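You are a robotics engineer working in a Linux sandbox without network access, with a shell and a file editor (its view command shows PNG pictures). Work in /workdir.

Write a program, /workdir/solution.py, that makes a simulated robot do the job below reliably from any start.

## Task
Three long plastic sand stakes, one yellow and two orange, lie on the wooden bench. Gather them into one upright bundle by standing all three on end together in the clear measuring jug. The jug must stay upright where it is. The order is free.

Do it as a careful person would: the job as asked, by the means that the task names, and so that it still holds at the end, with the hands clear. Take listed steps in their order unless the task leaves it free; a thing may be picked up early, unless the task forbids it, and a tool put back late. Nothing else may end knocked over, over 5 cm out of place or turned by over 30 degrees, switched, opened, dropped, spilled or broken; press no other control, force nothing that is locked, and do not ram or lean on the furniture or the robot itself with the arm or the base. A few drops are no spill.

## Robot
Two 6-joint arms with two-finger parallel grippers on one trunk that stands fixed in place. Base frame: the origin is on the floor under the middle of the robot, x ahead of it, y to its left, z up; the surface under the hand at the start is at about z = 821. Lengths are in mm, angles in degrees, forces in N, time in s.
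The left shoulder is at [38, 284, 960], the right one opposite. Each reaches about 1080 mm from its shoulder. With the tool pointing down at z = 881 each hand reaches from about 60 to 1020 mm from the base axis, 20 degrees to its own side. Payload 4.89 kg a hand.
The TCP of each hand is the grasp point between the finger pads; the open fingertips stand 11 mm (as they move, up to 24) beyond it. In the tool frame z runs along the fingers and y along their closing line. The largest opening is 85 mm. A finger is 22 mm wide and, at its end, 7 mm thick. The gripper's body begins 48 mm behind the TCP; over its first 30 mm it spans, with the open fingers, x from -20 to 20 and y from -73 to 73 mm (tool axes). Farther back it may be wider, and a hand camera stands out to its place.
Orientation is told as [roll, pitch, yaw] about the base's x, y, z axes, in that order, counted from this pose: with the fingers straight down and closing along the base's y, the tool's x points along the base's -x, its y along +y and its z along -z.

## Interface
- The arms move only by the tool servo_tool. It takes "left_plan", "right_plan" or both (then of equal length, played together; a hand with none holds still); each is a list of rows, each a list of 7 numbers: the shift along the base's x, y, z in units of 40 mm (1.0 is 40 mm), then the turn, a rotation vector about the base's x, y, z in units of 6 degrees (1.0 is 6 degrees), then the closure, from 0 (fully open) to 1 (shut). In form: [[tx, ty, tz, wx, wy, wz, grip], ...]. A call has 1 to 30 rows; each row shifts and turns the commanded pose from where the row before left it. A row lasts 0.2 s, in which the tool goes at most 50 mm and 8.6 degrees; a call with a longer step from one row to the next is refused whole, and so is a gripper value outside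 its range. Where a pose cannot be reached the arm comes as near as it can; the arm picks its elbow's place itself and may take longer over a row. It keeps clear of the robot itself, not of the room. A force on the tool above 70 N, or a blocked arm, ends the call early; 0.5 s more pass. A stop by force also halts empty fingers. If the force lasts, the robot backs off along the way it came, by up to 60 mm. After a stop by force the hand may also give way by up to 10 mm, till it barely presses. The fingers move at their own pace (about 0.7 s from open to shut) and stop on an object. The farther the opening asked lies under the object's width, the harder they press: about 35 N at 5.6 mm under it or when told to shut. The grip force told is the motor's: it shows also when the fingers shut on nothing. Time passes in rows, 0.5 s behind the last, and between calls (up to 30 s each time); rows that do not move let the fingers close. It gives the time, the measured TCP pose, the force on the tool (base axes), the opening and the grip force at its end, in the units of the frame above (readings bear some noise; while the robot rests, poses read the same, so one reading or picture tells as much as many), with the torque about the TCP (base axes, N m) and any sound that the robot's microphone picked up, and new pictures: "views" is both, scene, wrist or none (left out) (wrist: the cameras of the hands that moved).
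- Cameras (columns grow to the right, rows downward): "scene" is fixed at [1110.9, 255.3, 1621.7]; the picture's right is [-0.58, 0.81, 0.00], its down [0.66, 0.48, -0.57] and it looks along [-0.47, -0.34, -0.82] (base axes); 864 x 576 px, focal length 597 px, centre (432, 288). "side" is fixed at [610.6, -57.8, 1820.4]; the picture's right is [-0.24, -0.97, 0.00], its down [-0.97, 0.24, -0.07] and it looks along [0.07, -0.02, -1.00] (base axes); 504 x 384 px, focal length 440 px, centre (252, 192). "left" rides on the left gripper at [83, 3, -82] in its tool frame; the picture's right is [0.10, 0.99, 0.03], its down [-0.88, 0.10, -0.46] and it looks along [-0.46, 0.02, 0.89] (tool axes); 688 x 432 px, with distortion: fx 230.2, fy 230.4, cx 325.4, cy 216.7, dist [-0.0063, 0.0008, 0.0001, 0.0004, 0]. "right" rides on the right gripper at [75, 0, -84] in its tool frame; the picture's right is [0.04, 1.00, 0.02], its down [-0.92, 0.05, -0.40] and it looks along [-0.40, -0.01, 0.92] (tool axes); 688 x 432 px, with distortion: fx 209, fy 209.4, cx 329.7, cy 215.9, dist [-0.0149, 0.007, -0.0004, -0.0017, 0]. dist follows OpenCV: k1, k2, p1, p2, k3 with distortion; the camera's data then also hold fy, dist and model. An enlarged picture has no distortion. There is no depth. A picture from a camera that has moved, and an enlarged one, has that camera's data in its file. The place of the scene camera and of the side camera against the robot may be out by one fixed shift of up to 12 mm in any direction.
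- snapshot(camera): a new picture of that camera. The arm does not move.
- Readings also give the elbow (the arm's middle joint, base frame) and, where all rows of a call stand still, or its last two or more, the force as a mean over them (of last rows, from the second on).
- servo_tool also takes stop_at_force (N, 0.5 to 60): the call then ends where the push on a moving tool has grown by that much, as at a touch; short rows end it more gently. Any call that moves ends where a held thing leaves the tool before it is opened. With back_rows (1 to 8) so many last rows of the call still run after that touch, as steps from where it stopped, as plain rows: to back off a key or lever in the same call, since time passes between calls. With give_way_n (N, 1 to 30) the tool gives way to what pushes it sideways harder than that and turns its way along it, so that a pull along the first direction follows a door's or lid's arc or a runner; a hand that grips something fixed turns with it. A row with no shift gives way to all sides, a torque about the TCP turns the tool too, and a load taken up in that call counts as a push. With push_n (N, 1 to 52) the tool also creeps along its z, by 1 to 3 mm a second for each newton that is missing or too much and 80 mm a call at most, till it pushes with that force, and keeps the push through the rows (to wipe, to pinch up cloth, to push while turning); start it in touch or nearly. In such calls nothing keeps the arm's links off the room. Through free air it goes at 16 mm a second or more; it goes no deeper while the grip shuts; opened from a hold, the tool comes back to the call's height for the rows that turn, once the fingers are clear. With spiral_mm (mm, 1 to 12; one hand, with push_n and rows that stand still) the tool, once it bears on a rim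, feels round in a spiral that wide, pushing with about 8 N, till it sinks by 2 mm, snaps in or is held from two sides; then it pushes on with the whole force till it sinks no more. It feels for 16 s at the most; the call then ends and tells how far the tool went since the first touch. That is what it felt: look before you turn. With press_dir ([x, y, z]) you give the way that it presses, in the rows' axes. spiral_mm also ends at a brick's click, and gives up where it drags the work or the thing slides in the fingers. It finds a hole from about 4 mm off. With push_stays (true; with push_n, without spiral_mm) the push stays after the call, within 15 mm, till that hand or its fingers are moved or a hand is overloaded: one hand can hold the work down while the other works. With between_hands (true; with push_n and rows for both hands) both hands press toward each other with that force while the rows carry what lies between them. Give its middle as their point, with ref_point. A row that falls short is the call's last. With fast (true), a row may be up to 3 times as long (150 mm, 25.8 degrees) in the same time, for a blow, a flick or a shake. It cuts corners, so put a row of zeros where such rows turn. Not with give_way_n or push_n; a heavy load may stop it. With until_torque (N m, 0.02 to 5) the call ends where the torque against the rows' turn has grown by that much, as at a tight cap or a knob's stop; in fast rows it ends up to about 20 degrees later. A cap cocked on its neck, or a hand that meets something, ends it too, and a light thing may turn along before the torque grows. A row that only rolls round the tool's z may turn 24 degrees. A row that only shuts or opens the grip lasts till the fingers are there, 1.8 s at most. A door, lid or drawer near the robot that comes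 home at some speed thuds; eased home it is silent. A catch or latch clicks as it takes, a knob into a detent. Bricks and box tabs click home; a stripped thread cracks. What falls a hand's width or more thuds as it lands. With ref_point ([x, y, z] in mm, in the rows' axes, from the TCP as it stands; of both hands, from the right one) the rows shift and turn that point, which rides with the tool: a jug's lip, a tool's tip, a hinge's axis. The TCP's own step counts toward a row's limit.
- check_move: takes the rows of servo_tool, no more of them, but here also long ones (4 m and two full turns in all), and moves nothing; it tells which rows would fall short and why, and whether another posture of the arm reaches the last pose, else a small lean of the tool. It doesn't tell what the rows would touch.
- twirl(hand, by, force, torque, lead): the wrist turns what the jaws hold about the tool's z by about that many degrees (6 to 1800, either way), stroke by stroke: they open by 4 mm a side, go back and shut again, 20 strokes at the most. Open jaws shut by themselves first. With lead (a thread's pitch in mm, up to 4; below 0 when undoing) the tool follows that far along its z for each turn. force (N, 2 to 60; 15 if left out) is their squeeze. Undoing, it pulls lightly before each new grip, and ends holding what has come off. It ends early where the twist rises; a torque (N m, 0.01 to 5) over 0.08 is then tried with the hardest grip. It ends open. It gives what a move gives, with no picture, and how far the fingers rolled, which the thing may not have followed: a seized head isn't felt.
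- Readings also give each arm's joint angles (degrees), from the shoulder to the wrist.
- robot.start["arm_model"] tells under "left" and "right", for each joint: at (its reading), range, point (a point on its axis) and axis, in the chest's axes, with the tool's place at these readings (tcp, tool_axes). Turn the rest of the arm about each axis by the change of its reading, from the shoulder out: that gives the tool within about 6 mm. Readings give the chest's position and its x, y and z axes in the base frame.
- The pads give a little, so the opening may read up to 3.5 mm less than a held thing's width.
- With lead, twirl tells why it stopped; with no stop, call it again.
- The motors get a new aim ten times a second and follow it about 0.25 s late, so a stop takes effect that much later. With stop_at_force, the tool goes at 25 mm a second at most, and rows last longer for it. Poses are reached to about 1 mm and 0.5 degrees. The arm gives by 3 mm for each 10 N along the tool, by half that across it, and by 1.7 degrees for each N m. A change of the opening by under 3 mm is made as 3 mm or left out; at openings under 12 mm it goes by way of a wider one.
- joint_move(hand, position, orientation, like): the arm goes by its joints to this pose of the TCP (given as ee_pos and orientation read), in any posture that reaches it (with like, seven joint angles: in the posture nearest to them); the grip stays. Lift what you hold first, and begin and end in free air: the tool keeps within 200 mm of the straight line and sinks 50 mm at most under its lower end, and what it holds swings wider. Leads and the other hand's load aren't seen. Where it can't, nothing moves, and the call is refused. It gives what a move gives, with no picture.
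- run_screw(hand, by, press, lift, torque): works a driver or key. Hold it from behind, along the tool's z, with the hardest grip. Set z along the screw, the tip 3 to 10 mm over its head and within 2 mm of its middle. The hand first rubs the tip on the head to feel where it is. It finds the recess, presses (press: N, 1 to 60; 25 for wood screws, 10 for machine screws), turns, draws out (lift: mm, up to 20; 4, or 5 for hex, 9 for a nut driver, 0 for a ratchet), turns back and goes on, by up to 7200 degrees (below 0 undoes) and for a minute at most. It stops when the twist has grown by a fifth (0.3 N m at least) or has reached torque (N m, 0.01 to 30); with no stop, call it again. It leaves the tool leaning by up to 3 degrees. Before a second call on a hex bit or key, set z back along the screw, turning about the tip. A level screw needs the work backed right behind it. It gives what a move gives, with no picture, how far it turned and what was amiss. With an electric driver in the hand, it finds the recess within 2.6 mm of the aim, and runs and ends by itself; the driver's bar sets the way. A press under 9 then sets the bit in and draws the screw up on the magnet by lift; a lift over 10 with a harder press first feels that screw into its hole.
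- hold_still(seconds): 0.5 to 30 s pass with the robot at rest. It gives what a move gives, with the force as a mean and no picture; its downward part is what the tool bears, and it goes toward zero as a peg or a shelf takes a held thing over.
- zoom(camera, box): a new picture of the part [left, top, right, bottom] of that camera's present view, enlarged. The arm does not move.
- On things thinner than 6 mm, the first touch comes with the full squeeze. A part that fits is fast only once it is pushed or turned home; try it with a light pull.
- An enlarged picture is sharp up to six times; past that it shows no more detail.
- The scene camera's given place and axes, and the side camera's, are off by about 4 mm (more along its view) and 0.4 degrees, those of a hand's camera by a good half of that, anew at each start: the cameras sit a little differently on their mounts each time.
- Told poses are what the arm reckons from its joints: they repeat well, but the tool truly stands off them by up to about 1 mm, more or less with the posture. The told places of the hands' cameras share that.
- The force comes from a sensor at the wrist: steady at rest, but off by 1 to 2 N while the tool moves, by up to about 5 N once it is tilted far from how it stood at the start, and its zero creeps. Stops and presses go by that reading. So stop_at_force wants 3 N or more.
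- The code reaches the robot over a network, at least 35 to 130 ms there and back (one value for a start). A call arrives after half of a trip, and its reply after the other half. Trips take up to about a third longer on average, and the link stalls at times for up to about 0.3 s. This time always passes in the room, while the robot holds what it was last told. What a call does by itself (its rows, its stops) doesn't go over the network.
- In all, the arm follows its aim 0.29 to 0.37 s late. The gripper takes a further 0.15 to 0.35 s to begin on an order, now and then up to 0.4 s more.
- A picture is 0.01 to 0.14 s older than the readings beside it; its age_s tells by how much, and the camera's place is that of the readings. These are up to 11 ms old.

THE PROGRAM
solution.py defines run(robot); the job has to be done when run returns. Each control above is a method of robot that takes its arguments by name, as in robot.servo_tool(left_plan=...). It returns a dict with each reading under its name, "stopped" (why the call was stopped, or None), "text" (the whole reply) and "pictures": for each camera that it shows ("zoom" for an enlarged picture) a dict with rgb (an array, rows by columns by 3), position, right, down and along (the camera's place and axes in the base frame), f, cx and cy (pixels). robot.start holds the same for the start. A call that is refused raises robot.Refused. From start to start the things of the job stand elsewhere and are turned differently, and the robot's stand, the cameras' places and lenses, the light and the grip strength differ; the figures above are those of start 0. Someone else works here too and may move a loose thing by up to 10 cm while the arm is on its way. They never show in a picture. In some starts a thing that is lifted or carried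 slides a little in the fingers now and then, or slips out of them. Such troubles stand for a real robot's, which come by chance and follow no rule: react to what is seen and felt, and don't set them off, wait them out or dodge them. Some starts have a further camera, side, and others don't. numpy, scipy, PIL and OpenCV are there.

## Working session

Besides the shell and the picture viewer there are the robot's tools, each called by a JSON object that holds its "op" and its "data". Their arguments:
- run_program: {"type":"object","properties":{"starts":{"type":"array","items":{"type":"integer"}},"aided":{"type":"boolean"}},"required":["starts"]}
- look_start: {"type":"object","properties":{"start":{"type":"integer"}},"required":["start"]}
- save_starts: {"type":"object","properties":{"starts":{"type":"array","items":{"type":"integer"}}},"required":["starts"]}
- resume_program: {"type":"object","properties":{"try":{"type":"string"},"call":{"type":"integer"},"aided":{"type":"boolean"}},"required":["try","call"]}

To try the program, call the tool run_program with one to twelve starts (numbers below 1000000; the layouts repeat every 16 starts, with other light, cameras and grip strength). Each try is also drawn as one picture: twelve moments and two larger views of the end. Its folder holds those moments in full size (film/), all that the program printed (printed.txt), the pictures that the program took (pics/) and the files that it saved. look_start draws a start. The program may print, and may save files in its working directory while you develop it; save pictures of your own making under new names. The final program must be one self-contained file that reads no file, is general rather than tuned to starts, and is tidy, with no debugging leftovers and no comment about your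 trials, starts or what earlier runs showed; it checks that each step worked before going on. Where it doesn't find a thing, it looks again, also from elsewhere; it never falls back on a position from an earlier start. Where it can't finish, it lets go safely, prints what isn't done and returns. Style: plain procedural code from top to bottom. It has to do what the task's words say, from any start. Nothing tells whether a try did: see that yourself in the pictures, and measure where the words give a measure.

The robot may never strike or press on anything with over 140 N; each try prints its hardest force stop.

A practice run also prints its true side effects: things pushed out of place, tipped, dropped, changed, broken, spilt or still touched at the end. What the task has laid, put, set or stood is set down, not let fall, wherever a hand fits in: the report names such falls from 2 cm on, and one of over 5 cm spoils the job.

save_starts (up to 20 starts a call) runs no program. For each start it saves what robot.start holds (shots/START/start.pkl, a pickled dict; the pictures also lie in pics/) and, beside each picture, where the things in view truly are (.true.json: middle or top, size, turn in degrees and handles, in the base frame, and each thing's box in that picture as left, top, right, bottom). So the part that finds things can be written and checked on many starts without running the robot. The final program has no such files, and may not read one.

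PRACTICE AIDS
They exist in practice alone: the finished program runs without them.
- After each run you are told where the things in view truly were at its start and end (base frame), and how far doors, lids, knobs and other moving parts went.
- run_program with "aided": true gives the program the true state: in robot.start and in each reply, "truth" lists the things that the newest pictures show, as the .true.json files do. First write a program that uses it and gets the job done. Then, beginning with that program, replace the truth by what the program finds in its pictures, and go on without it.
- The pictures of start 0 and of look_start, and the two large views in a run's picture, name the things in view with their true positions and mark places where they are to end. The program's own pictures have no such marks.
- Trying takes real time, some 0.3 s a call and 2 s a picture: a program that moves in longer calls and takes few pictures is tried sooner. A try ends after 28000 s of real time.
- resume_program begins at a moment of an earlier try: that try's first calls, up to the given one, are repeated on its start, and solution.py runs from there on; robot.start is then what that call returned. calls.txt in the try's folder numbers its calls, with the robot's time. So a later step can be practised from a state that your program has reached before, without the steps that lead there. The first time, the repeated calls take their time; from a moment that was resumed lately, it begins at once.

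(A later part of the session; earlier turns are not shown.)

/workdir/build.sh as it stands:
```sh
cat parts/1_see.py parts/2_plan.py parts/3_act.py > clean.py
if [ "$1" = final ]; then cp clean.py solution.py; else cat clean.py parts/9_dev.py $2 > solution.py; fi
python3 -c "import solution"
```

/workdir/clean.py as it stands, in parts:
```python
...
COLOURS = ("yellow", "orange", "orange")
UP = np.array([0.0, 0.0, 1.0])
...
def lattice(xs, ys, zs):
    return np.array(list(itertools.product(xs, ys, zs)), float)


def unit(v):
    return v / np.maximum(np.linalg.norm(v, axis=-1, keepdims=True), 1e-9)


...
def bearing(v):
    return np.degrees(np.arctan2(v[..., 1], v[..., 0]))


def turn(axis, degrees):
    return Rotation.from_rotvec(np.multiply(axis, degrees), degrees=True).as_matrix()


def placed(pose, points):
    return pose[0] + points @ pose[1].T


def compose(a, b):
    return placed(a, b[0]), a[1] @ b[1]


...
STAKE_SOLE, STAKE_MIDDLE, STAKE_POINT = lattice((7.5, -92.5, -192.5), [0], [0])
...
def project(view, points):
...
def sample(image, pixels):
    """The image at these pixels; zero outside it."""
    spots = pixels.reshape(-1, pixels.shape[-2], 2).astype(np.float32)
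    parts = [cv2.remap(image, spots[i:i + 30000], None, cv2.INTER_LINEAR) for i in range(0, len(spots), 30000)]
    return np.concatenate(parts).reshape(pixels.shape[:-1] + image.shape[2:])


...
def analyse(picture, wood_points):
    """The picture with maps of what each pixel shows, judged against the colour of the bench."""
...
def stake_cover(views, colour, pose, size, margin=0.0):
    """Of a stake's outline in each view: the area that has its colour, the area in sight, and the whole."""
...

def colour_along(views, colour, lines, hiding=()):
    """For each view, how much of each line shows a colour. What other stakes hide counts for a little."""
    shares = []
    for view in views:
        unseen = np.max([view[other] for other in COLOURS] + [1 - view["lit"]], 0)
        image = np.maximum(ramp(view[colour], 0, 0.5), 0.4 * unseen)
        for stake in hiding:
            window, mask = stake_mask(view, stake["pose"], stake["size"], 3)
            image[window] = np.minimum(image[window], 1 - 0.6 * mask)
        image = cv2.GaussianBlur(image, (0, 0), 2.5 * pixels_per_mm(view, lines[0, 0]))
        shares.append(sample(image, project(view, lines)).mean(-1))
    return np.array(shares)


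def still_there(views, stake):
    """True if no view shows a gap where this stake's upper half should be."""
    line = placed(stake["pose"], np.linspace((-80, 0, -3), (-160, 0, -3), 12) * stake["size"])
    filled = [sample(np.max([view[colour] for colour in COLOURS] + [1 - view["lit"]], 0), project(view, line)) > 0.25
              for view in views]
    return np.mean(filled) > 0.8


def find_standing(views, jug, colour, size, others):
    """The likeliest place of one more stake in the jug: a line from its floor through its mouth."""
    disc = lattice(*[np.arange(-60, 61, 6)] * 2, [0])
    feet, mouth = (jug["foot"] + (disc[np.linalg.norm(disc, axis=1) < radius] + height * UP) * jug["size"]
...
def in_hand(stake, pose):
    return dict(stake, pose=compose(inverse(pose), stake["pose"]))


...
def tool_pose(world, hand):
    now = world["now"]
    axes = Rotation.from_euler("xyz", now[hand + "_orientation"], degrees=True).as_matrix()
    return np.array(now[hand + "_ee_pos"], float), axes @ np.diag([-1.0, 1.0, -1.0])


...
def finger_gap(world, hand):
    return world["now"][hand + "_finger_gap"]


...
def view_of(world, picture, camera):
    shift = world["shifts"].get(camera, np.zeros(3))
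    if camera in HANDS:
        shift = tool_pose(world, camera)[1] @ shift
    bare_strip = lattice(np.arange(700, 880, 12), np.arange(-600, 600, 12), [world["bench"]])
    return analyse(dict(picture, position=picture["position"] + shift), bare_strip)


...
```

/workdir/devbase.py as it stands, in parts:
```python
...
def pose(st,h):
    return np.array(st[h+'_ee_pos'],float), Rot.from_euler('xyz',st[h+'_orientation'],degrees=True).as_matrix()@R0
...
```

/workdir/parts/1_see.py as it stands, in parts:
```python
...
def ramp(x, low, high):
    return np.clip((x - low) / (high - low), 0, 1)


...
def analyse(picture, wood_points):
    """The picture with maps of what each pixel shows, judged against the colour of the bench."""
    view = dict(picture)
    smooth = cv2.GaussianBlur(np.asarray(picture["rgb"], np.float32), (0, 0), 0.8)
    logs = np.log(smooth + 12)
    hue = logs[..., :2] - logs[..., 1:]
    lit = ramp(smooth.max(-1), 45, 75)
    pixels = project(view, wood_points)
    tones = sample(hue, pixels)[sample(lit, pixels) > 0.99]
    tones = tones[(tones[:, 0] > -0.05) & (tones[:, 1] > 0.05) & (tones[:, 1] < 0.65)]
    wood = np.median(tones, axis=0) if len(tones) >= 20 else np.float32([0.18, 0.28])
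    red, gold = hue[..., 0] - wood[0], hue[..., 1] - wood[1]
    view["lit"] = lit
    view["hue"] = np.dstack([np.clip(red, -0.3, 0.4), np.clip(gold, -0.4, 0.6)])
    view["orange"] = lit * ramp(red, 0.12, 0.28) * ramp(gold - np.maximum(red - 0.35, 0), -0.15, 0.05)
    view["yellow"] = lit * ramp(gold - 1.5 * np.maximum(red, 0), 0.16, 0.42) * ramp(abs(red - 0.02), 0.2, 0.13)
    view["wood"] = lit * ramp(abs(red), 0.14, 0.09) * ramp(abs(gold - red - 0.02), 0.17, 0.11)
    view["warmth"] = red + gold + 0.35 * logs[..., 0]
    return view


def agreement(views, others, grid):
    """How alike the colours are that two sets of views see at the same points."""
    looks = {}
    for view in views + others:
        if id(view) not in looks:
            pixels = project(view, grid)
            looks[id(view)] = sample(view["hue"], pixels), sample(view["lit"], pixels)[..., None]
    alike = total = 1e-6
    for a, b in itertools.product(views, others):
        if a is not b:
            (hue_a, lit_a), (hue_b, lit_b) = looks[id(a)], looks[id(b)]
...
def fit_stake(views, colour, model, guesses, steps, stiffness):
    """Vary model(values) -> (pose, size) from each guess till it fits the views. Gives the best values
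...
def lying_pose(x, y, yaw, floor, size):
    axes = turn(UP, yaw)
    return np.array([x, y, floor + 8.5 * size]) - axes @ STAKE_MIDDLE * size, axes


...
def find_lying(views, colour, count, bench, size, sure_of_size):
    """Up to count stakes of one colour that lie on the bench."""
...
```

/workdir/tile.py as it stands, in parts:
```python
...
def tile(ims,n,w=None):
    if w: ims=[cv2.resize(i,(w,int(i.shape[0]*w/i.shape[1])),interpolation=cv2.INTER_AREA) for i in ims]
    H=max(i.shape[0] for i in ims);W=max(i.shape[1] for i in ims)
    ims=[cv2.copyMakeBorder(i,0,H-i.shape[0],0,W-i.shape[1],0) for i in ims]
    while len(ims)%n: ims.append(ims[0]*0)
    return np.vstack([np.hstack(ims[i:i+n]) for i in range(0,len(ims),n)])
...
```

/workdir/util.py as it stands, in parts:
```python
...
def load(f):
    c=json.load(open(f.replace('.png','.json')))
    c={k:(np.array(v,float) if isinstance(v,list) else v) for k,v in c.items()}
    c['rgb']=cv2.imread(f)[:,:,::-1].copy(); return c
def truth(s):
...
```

```bash
cd /workdir && ls runs/016_start1/pics | grep -v json | tr '\n' ' '; cat util.py tile.py; cut -c1-250 runs/016_start13/log.txt | grep -v "find_jug\|check_jug" | head -70
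```

```text
000_left.png 000_right.png 000_scene.png 000_side.png 002_left.png 003_right.png 004_scene.png 006_left.png 007_right.png 008_scene.png 010_left.png 011_right.png 012_scene.png 014_left.png 015_right.png 016_scene.png 019_left.png 020_zoom.png 021_right.png 022_zoom.png 023_scene.png 024_zoom.png 027_left.png 028_zoom.png 034_left.png 039_left.png 040_right.png 041_zoom.png 042_scene.png 043_zoom.png 044_right.png 045_zoom.png 046_scene.png 047_zoom.png 052_right.png 053_zoom.png 054_scene.png 055_zoom.png 061_left.png 062_zoom.png 063_right.png 064_zoom.png 065_scene.png 066_zoom.png 069_left.png 070_zoom.png 076_left.png 083_left.png 084_right.png 085_scene.png 087_left.png 088_right.png 089_scene.png 092_left.png 093_zoom.png 094_right.png 095_zoom.png 096_scene.png 097_zoom.png 099_left.png 100_zoom.png 107_left.png 111_left.png 112_right.png 113_zoom.png 114_scene.png 115_zoom.png 116_right.png 117_zoom.png 118_scene.png 119_zoom.png 124_right.png 125_zoom.png 126_scene.png 127_zoom.png 134_left.png 135_zoom.png 136_right.png 137_zoom.png 138_scene.png 139_zoom.png 141_right.png 142_zoom.png 146_left.png 147_right.png 148_scene.png 150_left.png 151_right.png 152_scene.png 154_left.png 155_zoom.png 156_right.png 157_zoom.png 158_scene.png 159_zoom.png 161_right.png 162_zoom.png 168_right.png 172_right.png 173_left.png 174_zoom.png 175_scene.png 176_zoom.png 177_left.png 178_zoom.png 179_scene.png 180_zoom.png 185_left.png 186_zoom.png 187_scene.png 188_zoom.png 193_left.png 194_zoom.png 195_right.png 196_zoom.png 197_scene.png 198_zoom.png import json,cv2,numpy as np,glob,pickle
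from tile import tile
def load(f):
    c=json.load(open(f.replace('.png','.json')))
    c={k:(np.array(v,float) if isinstance(v,list) else v) for k,v in c.items()}
    c['rgb']=cv2.imread(f)[:,:,::-1].copy(); return c
def truth(s):
    for d in (s,s%16,s%16+16):
        fs=glob.glob(f'shots/{d}/pics/*.true.json')
        if fs: break
    st={};jug=None
    for f in fs:
        for t in json.load(open(f))['things']:
            if t['name']=='sand stake': st[tuple(t['centre'])]=t
            if t['name']=='jug': jug=t
    return list(st.values()),jug
def project(view, points):
    d = np.asarray(points, float) - view["position"]
    depth = np.maximum(d @ view["along"], 1.0)
    x, y = d @ view["right"] / depth, d @ view["down"] / depth
    if view.get("dist") is not None:
        k1, k2, p1, p2, k3 = view["dist"]
        r2 = np.minimum(x * x + y * y, 4.0)
        gain = 1 + r2 * (k1 + r2 * (k2 + r2 * k3))
        x, y = x * gain + 2 * p1 * x * y + p2 * (r2 + 2 * x * x), y * gain + 2 * p2 * x * y + p1 * (r2 + 2 * y * y)
    return np.stack([view["cx"] + view["f"] * x, view["cy"] + view.get("fy", view["f"]) * y], -1)
import sys,cv2,numpy as np
def tile(ims,n,w=None):
    if w: ims=[cv2.resize(i,(w,int(i.shape[0]*w/i.shape[1])),interpolation=cv2.INTER_AREA) for i in ims]
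    H=max(i.shape[0] for i in ims);W=max(i.shape[1] for i in ims)
    ims=[cv2.copyMakeBorder(i,0,H-i.shape[0],0,W-i.shape[1],0) for i in ims]
    while len(ims)%n: ims.append(ims[0]*0)
    return np.vstack([np.hstack(ims[i:i+n]) for i in range(0,len(ims),n)])
if __name__=='__main__':
    cv2.imwrite(sys.argv[1],tile([cv2.imread(f) for f in sys.argv[4:]],int(sys.argv[2]),int(sys.argv[3])))
[8 6s] calibrate {'left': array([ 0.8, -0.9, -3.9]), 'right': array([-0.1,  0.3,  1.7]), 'scene': array([ -4.3,   3.1, -10.7])} bench 915.0 (1.5)
[16 14s] fit_lying yellow mid[ 736.6 -412.6  925.4] yaw-167 lean90.0 s0.970 m0.87 (0.4)
[16 14s] fit_lying orange mid[738.7 410.6 924.2] yaw-145 lean90.0 s0.992 m0.90 (0.5)
[16 14s] fit_lying orange mid[732.6  64.1 923.4] yaw161 lean90.0 s0.963 m0.87 (0.4)
[16 14s] fit_lying orange mid[ 910.3 -545.1  922.8] yaw88 lean90.0 s0.882 m0.68 (0.5)
[16 14s] survey bench 915.0 size 0.975 lying 3 (4.2)
     TRUE stake[743, -412, 922] y-167.0 t0 jug[815, -67, 917] y162.0 tNone stake[741, 62, 922] y161.0 t0 stake[746, 414, 922] y-145.0 t0 (0.3)
[23 25s] plan_next left [738.7 410.6 215.3] (-152, 0, 17) cost 7.3/9.0  (0.7)
[26 32s] fit_lying orange mid[748.7 417.3 923. ] yaw-144 lean90.0 s0.964 m0.72 (0.1)
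[28 40s] feel_down True [800.9, 454.5, 937.7] F[-0.4, 0.7, 0.8] (0.0)
[31 43s] measure_hold NONE
     TRUE stake[743, -412, 922] y-167.0 t0 jug[815, -67, 917] y162.0 tNone stake[741, 62, 922] y161.0 t0 stake[776, 503, 922] y-143.0 t0 (0.1)
[32 46s] pick_up FAILED (0.3)
[41 56s] fit_lying yellow mid[ 740.1 -410.7  927.3] yaw-166 lean90.0 s0.981 m0.97 (0.3)
[41 56s] fit_lying orange mid[768.5 499.7 923.9] yaw-142 lean90.0 s0.976 m0.89 (0.4)
[41 56s] fit_lying orange mid[733.5  64.1 922.6] yaw161 lean90.0 s0.973 m0.84 (0.4)
[41 56s] fit_lying orange mid[ 911.9 -552.2  921.9] yaw88 lean90.0 s0.968 m0.61 (0.5)
[41 56s] survey bench 915.0 size 0.975 lying 3 (3.7)
     TRUE stake[743, -412, 922] y-167.0 t0 jug[815, -67, 917] y162.0 tNone stake[741, 62, 922] y161.0 t0 stake[776, 503, 922] y-143.0 t0 (0.3)
[48 63s] plan_next left [768.5 499.7 217.6] (-152, 0, 17) cost 7.7/9.1  (1.0)
[51 71s] fit_lying orange mid[779.1 506.9 922.5] yaw-143 lean90.0 s0.966 m0.76 (0.1)
[53 78s] feel_down True [830.2, 546.1, 937.4] F[-0.1, 0.4, 1.2] (0.0)
[56 82s] measure_hold d[ 9.6 -1.5  4.4] axis [-0.4 -0.5  1.3] rib [ 0.3 -0.  -0.9] gap 4.1 orange mid[771.2 499.9 922. ] yaw-142 lean88.6 s0.966 m0.51
     TRUE stake[743, -412, 922] y-167.0 t0 jug[815, -67, 917] y162.0 tNone stake[741, 62, 922] y161.0 t0 stake[777, 502, 922] y-143.0 t0 (0.1)
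[63 90s] measure_hold d[ 2.5 -1.2 -6.8] axis [ 0.4 -0.3 -1.4] rib [ 0.3 -0.  -1. ] gap 4.1 orange mid[ 832.6   63.5 1182.8] yaw-90 lean1.2 s0.966 m0.91
     TRUE stake[743, -412, 922] y-167.0 t0 jug[815, -67, 917] y162.0 tNone stake[741, 62, 922] y161.0 t0 stake[837, 63, 1189] y-116.0 t90 (0.2)
     TRUE stake[743, -412, 922] y-167.0 t0 jug[815, -67, 917] y162.0 tNone stake[741, 62, 922] y161.0 t0 stake[837, 63, 1189] y-114.0 t90 (0.2)
[70 106s] feel_down True [815.7, -68.4, 1090.9] F[-0.6, -2.9, 1.9] (0.0)
[74 106s] lower_into_jug True cost 1.3 dz -0.4
     TRUE stake[743, -412, 922] y-167.0 t0 jug[815, -67, 917] y162.0 tNone stake[741, 62, 922] y161.0 t0 stake[839, -66, 1022] y103.0 t90 (0.4)
     TRUE stake[743, -412, 922] y-167.0 t0 jug[815, -67, 917] y162.0 tNone stake[741, 62, 922] y161.0 t0 stake[838, -65, 1021] y-81.0 t90 (0.3)
[84 117s] plan_next right [ 740.1 -410.7  193.6] (-152, 0, 17) cost 8.9/10.8  (0.7)
[87 124s] fit_lying yellow mid[ 742.3 -411.1  924.2] yaw-166 lean90.0 s1.032 m0.94 (0.0)
[89 130s] feel_down True [808.4, -394.3, 937.9] F[-0.3, 0.2, 0.7] (0.0)
[92 134s] measure_hold d[ 8.7 -0.9 -5.2] axis [ 0.6 -0.1 -2.1] rib [ 0.3  0.  -1. ] gap 4.1 yellow mid[ 735.8 -413.5  926.4] yaw-166 lean92.1 s1.032 m0.81
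     TRUE stake[744, -413, 922] y-166.0 t0 jug[815, -67, 917] y162.0 tNone stake[741, 62, 922] y161.0 t0 stake[838, -65, 1021] y-81.0 t90 (0.1)
[99 141s] measure_hold d[-4.2  0.2  1.4] axis [-0.5  0.1  1.6] rib [ 0.3  0.  -1. ] gap 4.1 yellow mid[ 803.  -197.3 1230.8] yaw153 lean0.5 s1.032 m0.92
     TRUE stake[807, -199, 1234] y28.0 t90 jug[815, -67, 917] y162.0 tNone stake[741, 62, 922] y161.0 t0 stake[838, -65, 1021] y-81.0 t90 (0.2)
     TRUE stake[807, -199, 1234] y30.0 t90 jug[815, -67, 917] y162.0 tNone stake[741, 62, 922] y161.0 t0 stake[838, -65, 1021] y-81.0 t90 (0.2)
[106 159s] feel_down True [792.8, -70.0, 1089.3] F[0.9, 2.7, 0.8] (0.0)
[110 159s] lower_into_jug True cost 1.8 dz -4.8
     TRUE stake[816, -68, 1021] y34.0 t90 jug[815, -67, 917] y162.0 tNone stake[741, 62, 922] y161.0 t0 stake[838, -65, 1021] y101.0 t90 (0.4)
     TRUE stake[817, -67, 1021] y10.0 t90 jug[815, -67, 917] y162.0 tNone stake[741, 62, 922] y161.0 t0 stake[838, -65, 1021] y-172.0 t90 (0.3)
[120 170s] plan_next left [733.5  64.1 161.3] (-70, 0, 17) cost 7.5/7.5 LAY (2.5)
[123 178s] fit_lying orange mid[742.7  63.4 924.1] yaw161 lean90.0 s1.008 m0.94 (0.1)
[125 185s] feel_down True [727.5, 68.7, 937.8] F[0.3, 0.5, 1.1] (0.0)
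[128 189s] measure_hold d[-8.1 -0.1 -0.1] axis [ 0.3 -0.3 -0.9] rib [ 0.3 -0.  -1. ] gap 4.1 orange mid[750.1  61.3 918.3] yaw161 lean90.9 s1.008 m0.71
     TRUE stake[817, -67, 1021] y10.0 t90 jug[815, -67, 917] y162.0 tNone stake[741, 61, 922] y161.0 t0 stake[838, -65, 1021] y-172.0 t90 (0.1)
[132 201s] feel_down True [659.6, -155.0, 947.9] F[0.5, 0.1, 0.0] (0.0)
[133 203s] lay_down done (0.0)
[142 213s] fit_lying orange mid[ 656.8 -168.2  922.6] yaw90 lean90.0 s0.972 m0.88 (0.4)
[142 213s] fit_lying orange mid[ 909.8 -549.4  923.9] yaw89 lean90.0 s0.961 m0.58 (0.4)
[142 213s] survey bench 915.0 size 0.975 lying 1 (1.7)
     TRUE stake[817, -67, 1021] y10.0 t90 jug[815, -67, 917] y162.0 tNone stake[658, -171, 922] y90.0 t0 stake[838, -65, 1021] y-172.0 t90 (0.3)
[149 218s] plan_next right [ 656.8 -168.2   90.4] (-152, 0, 33) cost 10.2/18.4  (3.0)
[152 229s] fit_lying orange mid[ 659.5 -169.9  924.9] yaw91 lean90.0 s1.022 m0.96 (0.1)
[154 236s] feel_down True [659.7, -243.9, 938.0] F[-0.2, 1.0, 1.2] (0.0)
[157 239s] measure_hold d[ 2.1  0.8 -5.1] axis [ 1.2 -0.1 -2. ] rib [ 0.5 -0.  -0.9] gap 4.1 orange mid[ 660.5 -170.9  924. ] yaw91 lean92.3 s1.022 m0.71
     TRUE stake[817, -67, 1021] y10.0 t90 jug[815, -67, 917] y162.0 tNone stake[658, -170, 922] y90.0 t1 stake[838, -65, 1021] y-172.0 t90 (0.1)
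[164 247s] measure_hold d[ 3.7 -1.1  2.2] axis [-1.  -0.2  1.5] rib [ 0.5 -0.  -0.8] gap 4.1 orange mid[ 779.5 -207.2 1230.6] yaw154 lean0.5 s1.022 m0.93
     TRUE stake[817, -67, 1021] y10.0 t90 jug[815, -67, 917] y162.0 tNone stake[784, -209, 1234] y102.0 t90 stake[838, -65, 1021] y-172.0 t90 (0.2)
     TRUE stake[817, -67, 1021] y10.0 t90 jug[815, -67, 917] y162.0 tNone stake[784, -209, 1234] y102.0 t90 stake[838, -65, 1021] y-172.0 t90 (0.2)
[171 265s] feel_down True [770.8, -74.2, 1095.6] F[1.0, 2.8, 0.7] (0.0)
[175 265s] lower_into_jug True cost 7.3 dz -4.0
     TRUE stake[817, -67, 1021] y49.0 t90 jug[815, -67, 917] y162.0 tNone stake[794, -72, 1021] y28.0 t90 stake[838, -65, 1021] y49.0 t90 (0.4)
     TRUE stake[817, -67, 1021] y-177.0 t90 jug[815, -67, 917] y162.0 tNone stake[795, -72, 1021] y-170.0 t90 stake[838, -65, 1021] y-177.0 t90 (0.3)
```

```bash
cd /workdir && cat > t_hover.py <<'E'
import sys,pickle,glob
from util import *
import clean as S
def hovers(d):
    calls=pickle.load(open(d+'/calls.pkl','rb'))
    zs=sorted(glob.glob(d+'/pics/*_zoom.png')); k=0; out=[]
    for i,(n,a,r) in enumerate(calls):
        if n=='zoom':
            if calls[i-2][0]=='servo_tool' and i+1<len(calls) and calls[i+1][0]=='servo_tool': out.append(zs[k])
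            k+=1
    return out
if __name__=='__main__':
    ims=[]
    for d,b in (('runs/016_start1',854.7),('runs/016_start13',915)):
        for f in hovers(d)[-5:] if 'start13' in d else hovers(d)[-2:]:
            p=load(f); v=S.analyse(p,S.lattice(np.arange(700,880,12),np.arange(-600,600,12),[b]))
            m=np.dstack([v['wood'],v['yellow'],v['orange']])
            ims+= [cv2.resize(i,(320,240)) for i in (p['rgb'][:,:,::-1],(m*255).astype(np.uint8))]
    cv2.imwrite('v/h.png',tile(ims,4))
E
python3 t_hover.py; cat runs/016_start1/printed.txt
```

```text
The orange stake slipped out of the fingers.
The yellow stake is not where it was.
All three stakes stand in the jug.
```

View /workdir/v/h.png

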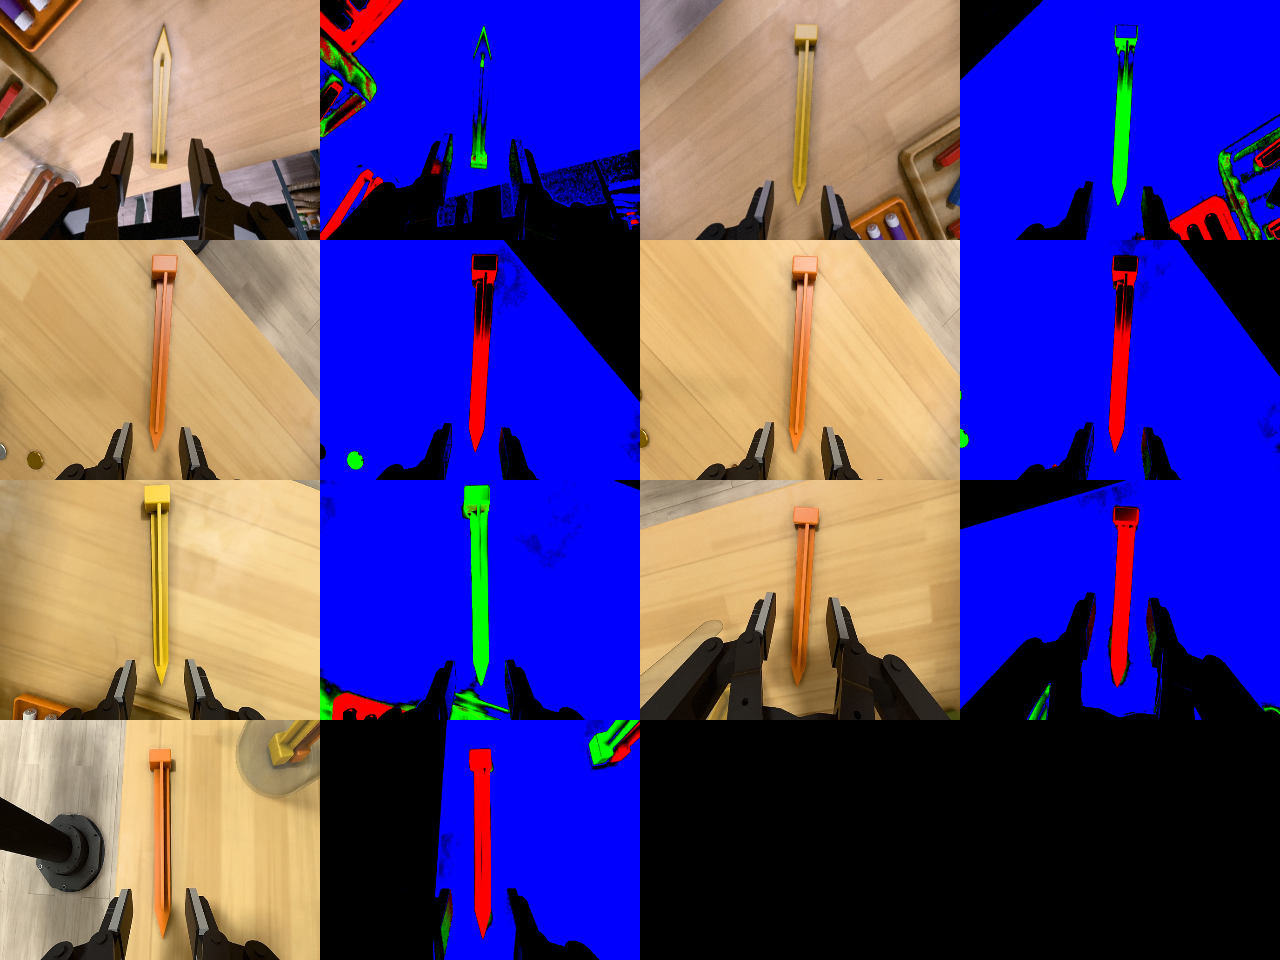

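```bash
cd /workdir && cat > t_glare.py <<'E'
from t_hover import *
ims=[]
for d,b in (('runs/016_start1',854.7),('runs/016_start13',915),('runs/016_start0',821)):
    hs=hovers(d)
    for f in (hs[0],hs[2]) if 'start13' in d else hs[-2:] if 'start1' in d else hs[:2]:
        p=load(f); sm=cv2.GaussianBlur(p['rgb'].astype(np.float32),(0,0),0.8); l=np.log(sm+12); h=l[...,:2]-l[...,1:]
        v=S.analyse(p,S.lattice(np.arange(700,880,12),np.arange(-600,600,12),[b]))
        wood=np.median(h[v['wood']>0.9],0); print(f,wood)
        ang=np.degrees(np.arctan2(h[...,1],h[...,0])-np.arctan2(wood[1],wood[0]))
        a=cv2.applyColorMap(np.clip(128+ang*4,0,255).astype(np.uint8),cv2.COLORMAP_TURBO)
        H,W=ang.shape; c=h[:int(H*.75),int(W*.44):int(W*.58)].reshape(-1,2)
        hist=np.histogram2d(c[:,1],c[:,0],bins=(240,320),range=((-.1,1.1),(-.1,1.1)))[0][::-1]
        hist=cv2.applyColorMap((np.log1p(hist)/np.log1p(hist.max())*255).astype(np.uint8),cv2.COLORMAP_HOT)
        for t in np.arange(0,1.1,.2):
            hist[239-int((t+.1)/1.2*240),::3]=(255,128,0); hist[::3,int((t+.1)/1.2*320)]=(255,128,0)
        ims+= [cv2.resize(i,(320,240),interpolation=cv2.INTER_AREA) for i in (a,hist)]
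cv2.imwrite('v/h.png',tile(ims,4))
E
python3 t_glare.py
```

```text
runs/016_start1/pics/142_zoom.png [0.18711925 0.15890121]
runs/016_start1/pics/162_zoom.png [0.19924974 0.20521688]
runs/016_start13/pics/028_zoom.png [0.19619942 0.393924  ]
runs/016_start13/pics/099_zoom.png [0.17047405 0.39635086]
runs/016_start0/pics/028_zoom.png [0.10306883 0.20452738]
runs/016_start0/pics/070_zoom.png [0.17768621 0.28460312]
```

View /workdir/v/h.png

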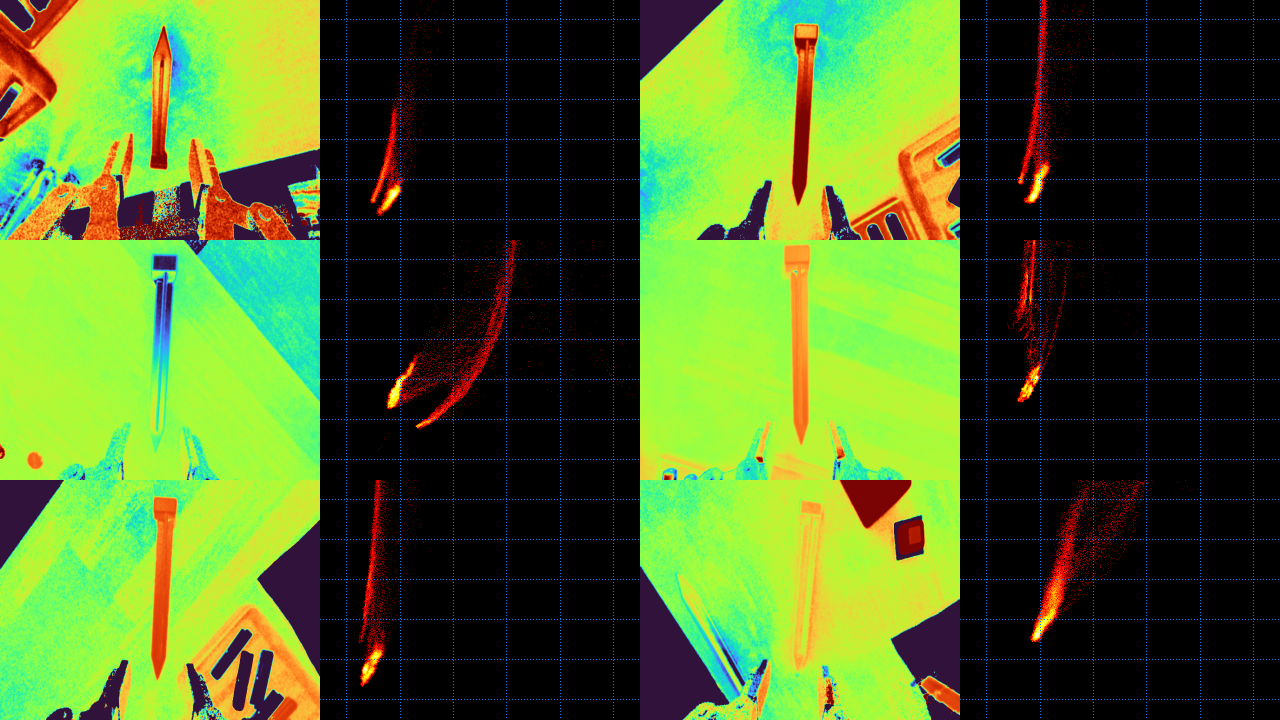

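```bash
cd /workdir && cp -r parts old/parts_016
python3 - <<'E'
import re
def sub(f,a,b):
    s=open(f).read(); assert s.count(a)==1,(f,a,s.count(a)); open(f,'w').write(s.replace(a,b))
def func(f,name,new):
    s=open(f).read(); m=re.search(r'^def %s\(.*?(?=^\n\n|\Z)'%name,s,re.S|re.M); assert m,name
    open(f,'w').write(s[:m.start()]+new.lstrip('\n')+s[m.end():])
open('ed.py','w').write('''import re
def sub(f,a,b):
    s=open(f).read(); assert s.count(a)==1,(f,a,s.count(a)); open(f,'w').write(s.replace(a,b))
def func(f,name,new):
    s=open(f).read(); m=re.search(r'^def %s\\(.*?(?=^\\n\\n|\\Z)'%name,s,re.S|re.M); assert m,name
    open(f,'w').write(s[:m.start()]+new.lstrip('\\n')+(s[m.end():] if new else s[m.end()+2:]))
SEE,PLAN,ACT,DEV='parts/1_see.py','parts/2_plan.py','parts/3_act.py','parts/9_dev.py'
''')
SEE,PLAN,ACT='parts/1_see.py','parts/2_plan.py','parts/3_act.py'
sub(SEE,'''    view["warmth"] = red + gold + 0.35 * logs[..., 0]
    return view
''','''    view["warmth"] = red + gold + 0.35 * logs[..., 0]
    return view


def through_glare(view):
    """The view with colour maps that also take in faint tints: glare leaves a stake nearly the colour of the wood."""
    red, gold = view["hue"][..., 0], view["hue"][..., 1]
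    tint = cv2.GaussianBlur(red - 0.45 * gold, (0, 0), 1.0)
    wood_nearby = cv2.blur(view["wood"], (181, 181))
    tint -= cv2.blur(tint * view["wood"], (181, 181)) / (wood_nearby + 0.02)
    pale = view["lit"] * ramp(wood_nearby, 0.15, 0.3) * ramp(abs(gold - 0.12), 0.34, 0.28) * ramp(abs(red - 0.1), 0.28, 0.24)
    return dict(view, orange=np.maximum(view["orange"], pale * ramp(tint, 0.05, 0.11)),
                yellow=np.maximum(view["yellow"], pale * ramp(-tint - 0.25 * np.maximum(gold, 0), 0.02, 0.04)))
''')
func(SEE,'fit_lying','''
def fit_lying(views, colour, place, bench, size, sure_of_size):
    """The stake that lies at about this place (x, y, yaw), either way round."""
    def model(v):
        return lying_pose(*v[:3], v[4], v[3]), v[3]
    stiffness = (0, 0, 0, 0.03 if sure_of_size else 0.001, 0.004)
    guesses = [np.array([*place, size, bench]) + (0, 0, flip, 0, 0) for flip in (0, 180)]
    values, match = max((fit_stake(maps, colour, model, guesses, (4, 4, 3, 0.03, 3), stiffness)
                         for maps in (views, list(map(through_glare, views)))), key=lambda fit: fit[1])
    return {"colour": colour, "pose": model(values)[0], "size": values[3], "place": values[:3], "floor": bench, "match": match}
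''')
E
sh build.sh; cat > t_hover2.py <<'E'
from t_hover import *
np.set_printoptions(precision=2,suppress=True)
ims=[]
for d,b,s in (('runs/016_start1',851,.95),('runs/016_start13',913.2,1.0),('runs/016_start0',821,.93)):
    print([t['size'] for t in truth(int(d.split('start')[1]))[0]][:1])
    for f in hovers(d):
        p=load(f); v=S.analyse(p,S.lattice(np.arange(700,880,12),np.arange(-600,600,12),[b]))
        g=S.through_glare(v)
        r=[x for c in ('yellow','orange') for x in S.find_lying([g],c,1,b,s,False)]
        r=max(r,key=lambda x:x['match']); r=S.fit_lying([v],r['colour'],r['place']+(4,4,1),b,s,False)
        print(f,r['colour'],r['place'],'%.3f %.2f'%(r['size'],r['match']))
        m=np.dstack([g['wood']*.5,g['yellow'],g['orange']])
        ims+= [cv2.resize((m*255).astype(np.uint8),(256,192),interpolation=cv2.INTER_AREA)]
cv2.imwrite('v/h.png',tile(ims,5))
E
python3 t_hover2.py
```

```text
[[193.0, 27.0, 16.0]]Traceback (most recent call last):
  File "/workdir/t_hover2.py", line 9, in <module>
    r=[x for c in ('yellow','orange') for x in S.find_lying([g],c,1,b,s,False)]
                                               ~~~~~~~~~~~~^^^^^^^^^^^^^^^^^^^
  File "/workdir/clean.py", line 294, in find_lying
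    fits = [fit_lying(views, colour, [(x, y, yaw), (x, y, yaw + 180)], bench, size, sure_of_size)
            ~~~~~~~~~^^^^^^^^^^^^^^^^^^^^^^^^^^^^^^^^^^^^^^^^^^^^^^^^^^^^^^^^^^^^^^^^^^^^^^^^^^^^
  File "/workdir/clean.py", line 280, in fit_lying
    guesses = [np.array([*place, size, bench]) + (0, 0, flip, 0, 0) for flip in (0, 180)]
               ~~~~~~~~^^^^^^^^^^^^^^^^^^^^^^^
ValueError: setting an array element with a sequence. The requested array has an inhomogeneous shape after 1 dimensions. The detected shape was (4,) + inhomogeneous part.
```

View /workdir/v/h.png

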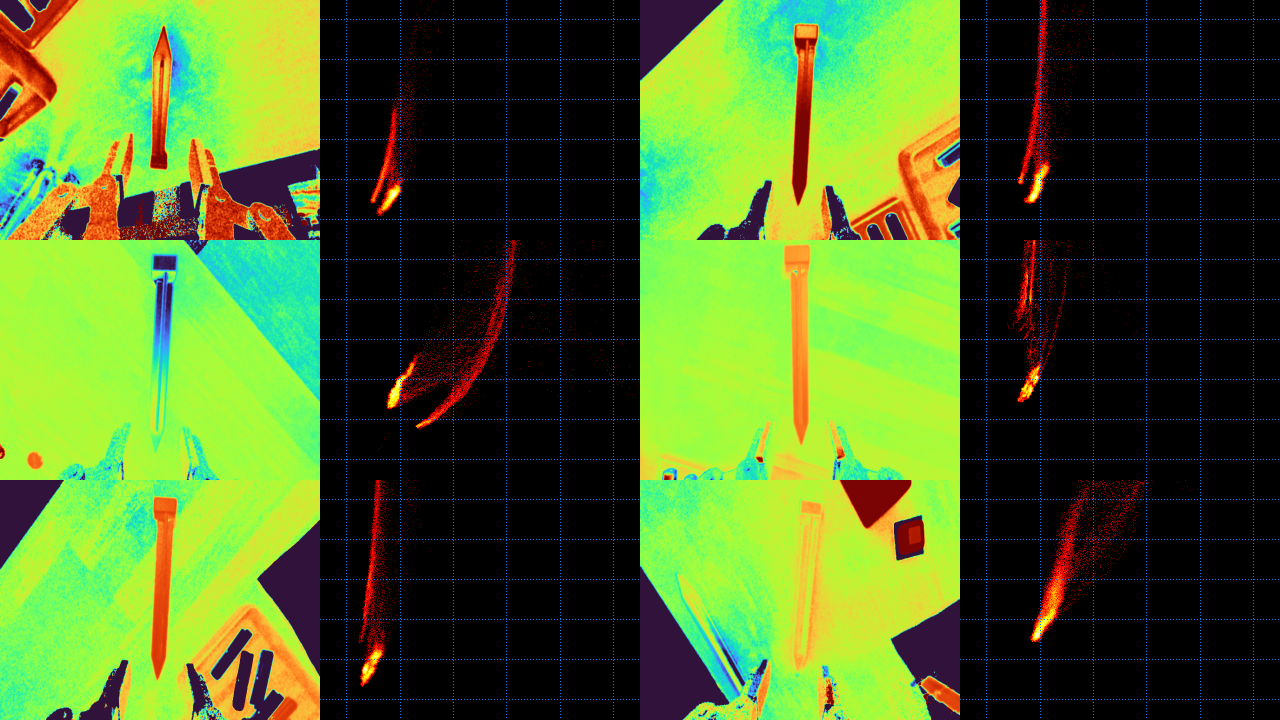

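```bash
cd /workdir && python3 - <<'E'
from ed import *
sub(SEE,'''    fits = [fit_lying(views, colour, [(x, y, yaw), (x, y, yaw + 180)], bench, size, sure_of_size)
            for x, y, yaw in bar''','''    fits = [fit_lying(views, colour, place, bench, size, sure_of_size)
            for place in bar''')
E
sh build.sh; python3 t_hover2.py
```

```text
[[193.0, 27.0, 16.0]]
runs/016_start1/pics/028_zoom.png orange [682.31 238.98 264.87] 0.991 0.97
runs/016_start1/pics/070_zoom.png orange [772.55 204.52 260.31] 0.975 0.98
runs/016_start1/pics/100_zoom.png orange [749.89 170.36 239.85] 0.949 0.98
runs/016_start1/pics/142_zoom.png yellow [ 780.92 -423.22  147.87] 0.945 0.93
runs/016_start1/pics/162_zoom.png yellow [ 788.96 -422.42  147.96] 0.980 0.97
[[208.0, 29.0, 18.0]]
runs/016_start13/pics/028_zoom.png orange [749.   418.79 215.67] 0.976 0.87
runs/016_start13/pics/058_zoom.png orange [778.83 508.   217.62] 0.970 0.91
runs/016_start13/pics/099_zoom.png yellow [ 744.47 -410.67  194.13] 1.061 0.95
runs/016_start13/pics/139_zoom.png orange [739.36  65.34 161.19] 1.024 0.98
runs/016_start13/pics/171_zoom.png orange [ 658.65 -169.75   90.64] 1.047 0.98
[[186.0, 26.0, 16.0]]
runs/016_start0/pics/028_zoom.png yellow [ 786.28 -346.38  126.26] 0.947 0.98
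runs/016_start0/pics/070_zoom.png orange [831.64 135.83  45.92] 0.931 0.98
runs/016_start0/pics/112_zoom.png orange [703.82 172.24 261.  ] 0.933 0.98
runs/016_start0/pics/147_zoom.png orange [ 719.49 -112.     60.39] 0.944 0.98
runs/016_start0/pics/192_zoom.png orange [ 720.08 -105.18   60.89] 0.940 0.97
```

View /workdir/v/h.png

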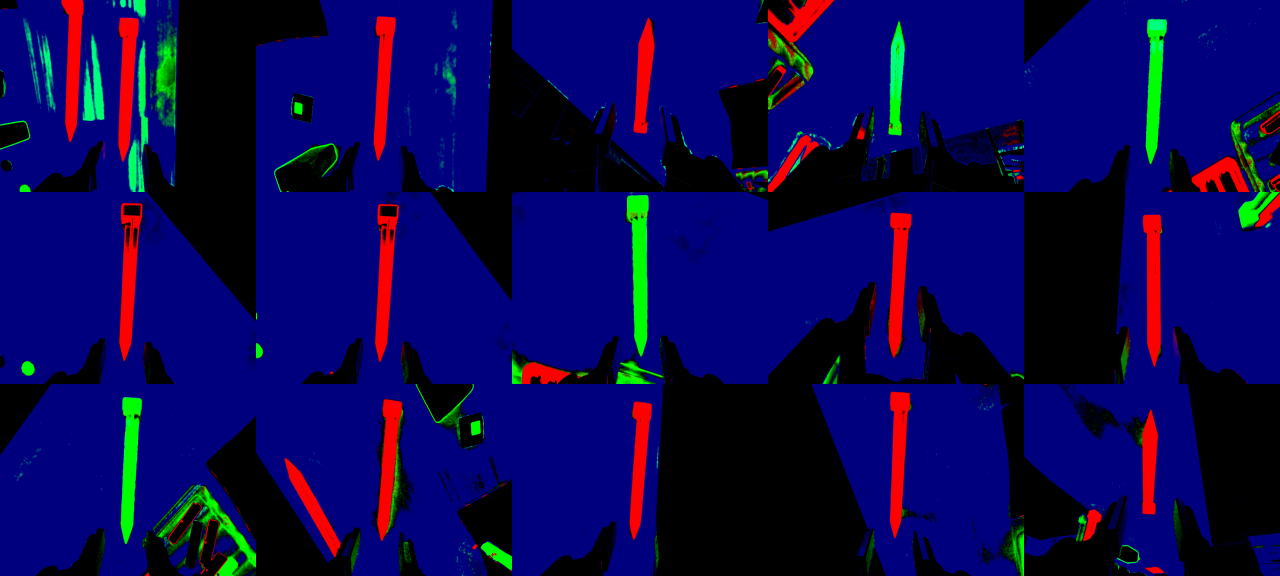

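```bash
cd /workdir && python3 - <<'E'
from ed import *
func(SEE,'through_glare','''
def through_glare(view):
    """The view with colour maps that also take in faint tints: glare leaves a stake nearly the colour of the wood."""
    red, gold = view["hue"][..., 0], view["hue"][..., 1]
    tint = cv2.GaussianBlur(red - 0.45 * gold, (0, 0), 1.0)
    wood_nearby = cv2.blur(view["wood"], (181, 181))
    tint -= cv2.blur(tint * view["wood"], (181, 181)) / (wood_nearby + 0.02)
    pale = view["lit"] * ramp(wood_nearby, 0.15, 0.3)
    orange = pale * ramp(tint, 0.05, 0.11) * ramp(abs(red - 0.17), 0.21, 0.17)
    yellow = pale * ramp(-tint - 0.25 * np.maximum(gold, 0), 0.02, 0.04) * ramp(red, -0.16, -0.12)
    return dict(view, orange=np.maximum(view["orange"], orange), yellow=np.maximum(view["yellow"], yellow))
''')
func(SEE,'fit_lying','''
def fit_lying(views, colour, place, floor, size, sure_of_size=False):
    """The stake that lies at about this place (x, y, yaw), either way round."""
    def model(v):
        return lying_pose(*v[:3], floor + sum(v[4:]), v[3]), v[3]
    count = 5 if len(views) > 1 else 4  # its height shows only in several views
    guesses = [np.array([*place[:2], place[2] + flip, size, 0][:count]) for flip in (0, 180)]
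    steps, stiffness = (4, 4, 3, 0.03, 3)[:count], (0, 0, 0, 0.03 if sure_of_size else 0.001, 0.004)[:count]
    values, match = max((fit_stake(maps, colour, model, guesses, steps, stiffness)
                         for maps in (views, list(map(through_glare, views)))), key=lambda fit: fit[1])
    return {"colour": colour, "pose": model(values)[0], "size": values[3], "place": values[:3], "floor": floor, "match": match}
''')
func(SEE,'still_there','''
def still_there(views, stake):
    """True if no view shows a gap where this stake's upper half should be."""
    line = placed(stake["pose"], np.linspace((-80, 0, -2), (-160, 0, -2), 12) * stake["size"])
    filled = []
    for view in views:
        image = np.max([view[colour] for colour in COLOURS] + [1 - view["lit"]], 0)
        aside = unit(np.cross(line[0] - view["position"], UP))
        filled.append(sample(image, project(view, [line + offset * aside for offset in (-4, 0, 4)])).max(0) > 0.25)
    return np.mean(filled) > 0.8
''')
sub(SEE,'''def colour_along(''','''def further_lean(views, colour, pose, size, hinge):
    """By how much a stake is turned about the hinge's direction beyond this pose.
    Each view tells that by itself, so it doesn't matter if a camera is a little off its place."""
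    middle = placed(pose, STAKE_MIDDLE * size)
    total, weights = 0.0, 0.03
    for view in views:
        def model(v):
            swing = turn(hinge, v[2])
            return (middle + v[0] * view["right"] + v[1] * view["down"] + swing @ (pose[0] - middle), swing @ pose[1]), size
        values, match = fit_stake([view], colour, model, [np.zeros(3)], (3, 3, 2), (0.0002,) * 3)
        sight = unit(middle - view["position"])
        weight = ramp(match, 0.5, 0.8) * (sight @ hinge) ** 2
        total, weights = total + weight * values[2], weights + weight
    return total / weights


def colour_along(''')
func(ACT,'measure_hold','''
def squared_up(held, width):
    """The stake as the pads seat it: midway between them, by the two faces that are this far apart."""
    axis = unit(held["pose"][1][:, 0] * (1, 0, 1))
    side = np.array([0.0, -np.sign(axis[0]), 0.0])
    roll = 0 if width < 9 * held["size"] else 90 if width < 17 * held["size"] else 180
    axes = np.stack([axis, side, np.cross(axis, side)], -1) @ turn((1, 0, 0), roll)
    return dict(held, pose=(held["pose"][0] * (1, 0, 1), axes))


def measure_hold(tool, held, views):
    """How the stake sits in the fingers now, or None if the views (the hand's own first) don't show it there."""
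    pinch = np.array([0.0, 0.0, 19.0])

    def slid(v):
        swing = turn((0, 1, 0), v[2])
        return pinch + swing @ (placed(held["pose"], np.array([v[0], 0, 0])) + v[1] * UP - pinch), swing @ held["pose"][1]

    def model(v):
        return compose(tool, slid(v)), held["size"]

    def coloured(v):
        cover = stake_cover(views, held["colour"], *model(v))
        return np.mean(cover[0] / (cover[1] + 50)) - 0.001 * abs(v[2])
    guess = max(lattice([0], [0], range(-90, 91, 3)), key=coloured)
    values, match = fit_stake(views, held["colour"], model, [guess], (6, 2, 2), (0.001, 0.02, 0.0005))
    values[2] += further_lean(views[1:], held["colour"], *model(values), tool[1][:, 1])
    return dict(held, pose=slid(values), match=match) if match > 0.45 else None
''')
E
sh build.sh; python3 t_hover2.py
cat > t_hold.py <<'E'
# replay of the in-hand measurement against the truth
import sys,pickle,glob,re
from util import *
import clean as S
np.set_printoptions(precision=1,suppress=True,linewidth=200)
def pics(d):
    calls=pickle.load(open(d+'/calls.pkl','rb'))
    fs=[f for f in sorted(glob.glob(d+'/pics/*.png')) if '/000_' not in f]; k=0; out={}
    for i,(n,a,r) in enumerate(calls):
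        if n in('zoom','snapshot'): out[i]=fs[k]; k+=1
    return calls,out
def world_of(d):
    l=open(d+'/log.txt').readline()
    return dict(shifts=eval(re.search(r'\{.*\}',l)[0],{'array':np.array}),bench=float(re.search(r'bench (\S+)',l)[1]))
if __name__=='__main__':
  for d in sys.argv[1:]:
    calls,fs=pics(d); w=world_of(d); size=truth(int(d.split('start')[1]))[0][0]['size'][0]/200
    for i,(n,a,r) in enumerate(calls):
        if n=='servo_tool':
            w['now']=r
            for h in S.HANDS:
                if r[h+'_grasp_force']>10 and r[h+'_ee_pos'][2]<w['bench']+35:
                    tool=S.tool_pose(w,h)
                    for c in calls[i:]:
                        if c[2].get('truth'): break
                    t=min([t for t in c[2]['truth'] if t['name']=='sand stake'],key=lambda t:np.linalg.norm(t['centre']-tool[0]))
                    held=S.in_hand(dict(pose=S.lying_pose(*t['centre'][:2],t['yaw'],t['centre'][2]-8.5*size,size),size=size),tool)
        if [c[0] for c in calls[i:i+6]]==['servo_tool','snapshot','snapshot','zoom','snapshot','zoom']:
            h=calls[i+1][1]['camera']; tool=S.tool_pose(w,h)
            views=[S.view_of(w,load(fs[j]),calls[j][1]['camera']) for j in (i+1,i+3,i+5)]
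            t=max([t for j in (i+2,i+4) for t in calls[j][2]['truth'] if t['name']=='sand stake'],key=lambda t:t['centre'][2])
            for col in ('yellow','orange'):
                r=S.measure_hold(tool,S.squared_up(dict(held,colour=col),S.finger_gap(w,h)),views)
                if r:
                    p=S.compose(tool,r['pose']); print(d,i,col,'err(tool)',(S.placed(p,S.STAKE_MIDDLE*size)-t['centre'])@tool[1],'lean %.1f yaw %.0f'%(np.degrees(np.arccos(-p[1][2,0])),S.bearing(p[1][:,0])),'true',t['tilt'],t['yaw'],'m %.2f'%r['match'])
E
python3 t_hold.py runs/016_start*
```

```text
[[193.0, 27.0, 16.0]]
runs/016_start1/pics/028_zoom.png orange [682.39 238.94 264.77] 0.995 0.97
runs/016_start1/pics/070_zoom.png orange [772.63 204.61 260.29] 0.984 0.98
runs/016_start1/pics/100_zoom.png orange [748.82 168.12 239.99] 0.961 0.98
runs/016_start1/pics/142_zoom.png yellow [ 779.73 -422.45  147.69] 0.949 0.93
runs/016_start1/pics/162_zoom.png yellow [ 788.56 -422.25  147.75] 0.971 0.98
[[208.0, 29.0, 18.0]]
runs/016_start13/pics/028_zoom.png orange [742.64 414.51 215.4 ] 1.016 0.98
runs/016_start13/pics/058_zoom.png orange [773.17 503.77 217.44] 1.015 0.98
runs/016_start13/pics/099_zoom.png yellow [ 743.34 -411.05  194.16] 1.070 0.97
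runs/016_start13/pics/139_zoom.png orange [740.18  65.12 161.06] 1.033 0.97
runs/016_start13/pics/171_zoom.png orange [ 658.65 -169.61   90.65] 1.054 0.98
[[186.0, 26.0, 16.0]]
runs/016_start0/pics/028_zoom.png yellow [ 786.15 -346.42  126.15] 0.951 0.98
runs/016_start0/pics/070_zoom.png orange [831.61 135.74  45.95] 0.930 0.98
runs/016_start0/pics/112_zoom.png orange [703.83 171.93 261.  ] 0.933 0.98
runs/016_start0/pics/147_zoom.png orange [ 720.32 -111.43   60.29] 0.934 0.97
runs/016_start0/pics/192_zoom.png orange [ 720.43 -104.03   61.08] 0.945 0.97
runs/016_start0 32 yellow err(tool) [0.1 0.6 0.2] lean 0.2 yaw -80 true 90 -53.0 m 0.81
runs/016_start0 68 orange err(tool) [ 0.2  2.2 -0.3] lean 0.5 yaw 159 true 89 162.0 m 0.81
runs/016_start0 136 orange err(tool) [1.  0.7 0.1] lean 0.1 yaw -109 true 90 -67.0 m 0.85
runs/016_start0 176 orange err(tool) [-0.  -1.5 -0.7] lean 3.6 yaw 79 true 94 81.0 m 0.83
runs/016_start1 32 orange err(tool) [-1.8  1.2 -2.9] lean 4.0 yaw -2 true 94 1.0 m 0.82
runs/016_start1 94 orange err(tool) [ 1.  -1.6 -1.5] lean 0.3 yaw -39 true 90 -68.0 m 0.59
runs/016_start1 150 yellow err(tool) [ 0.8  1.5 -4. ] lean 0.2 yaw -156 true 90 -144.0 m 0.85
runs/016_start13 57 orange err(tool) [1.6 2.8 0.9] lean 0.2 yaw -63 true 90 -115.0 m 0.81
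runs/016_start13 93 yellow err(tool) [ 2.   2.5 -1.4] lean 0.2 yaw -147 true 90 27.0 m 0.86
runs/016_start13 158 orange err(tool) [ 1.4  2.2 -0.3] lean 0.2 yaw 145 true 90 100.0 m 0.87
```

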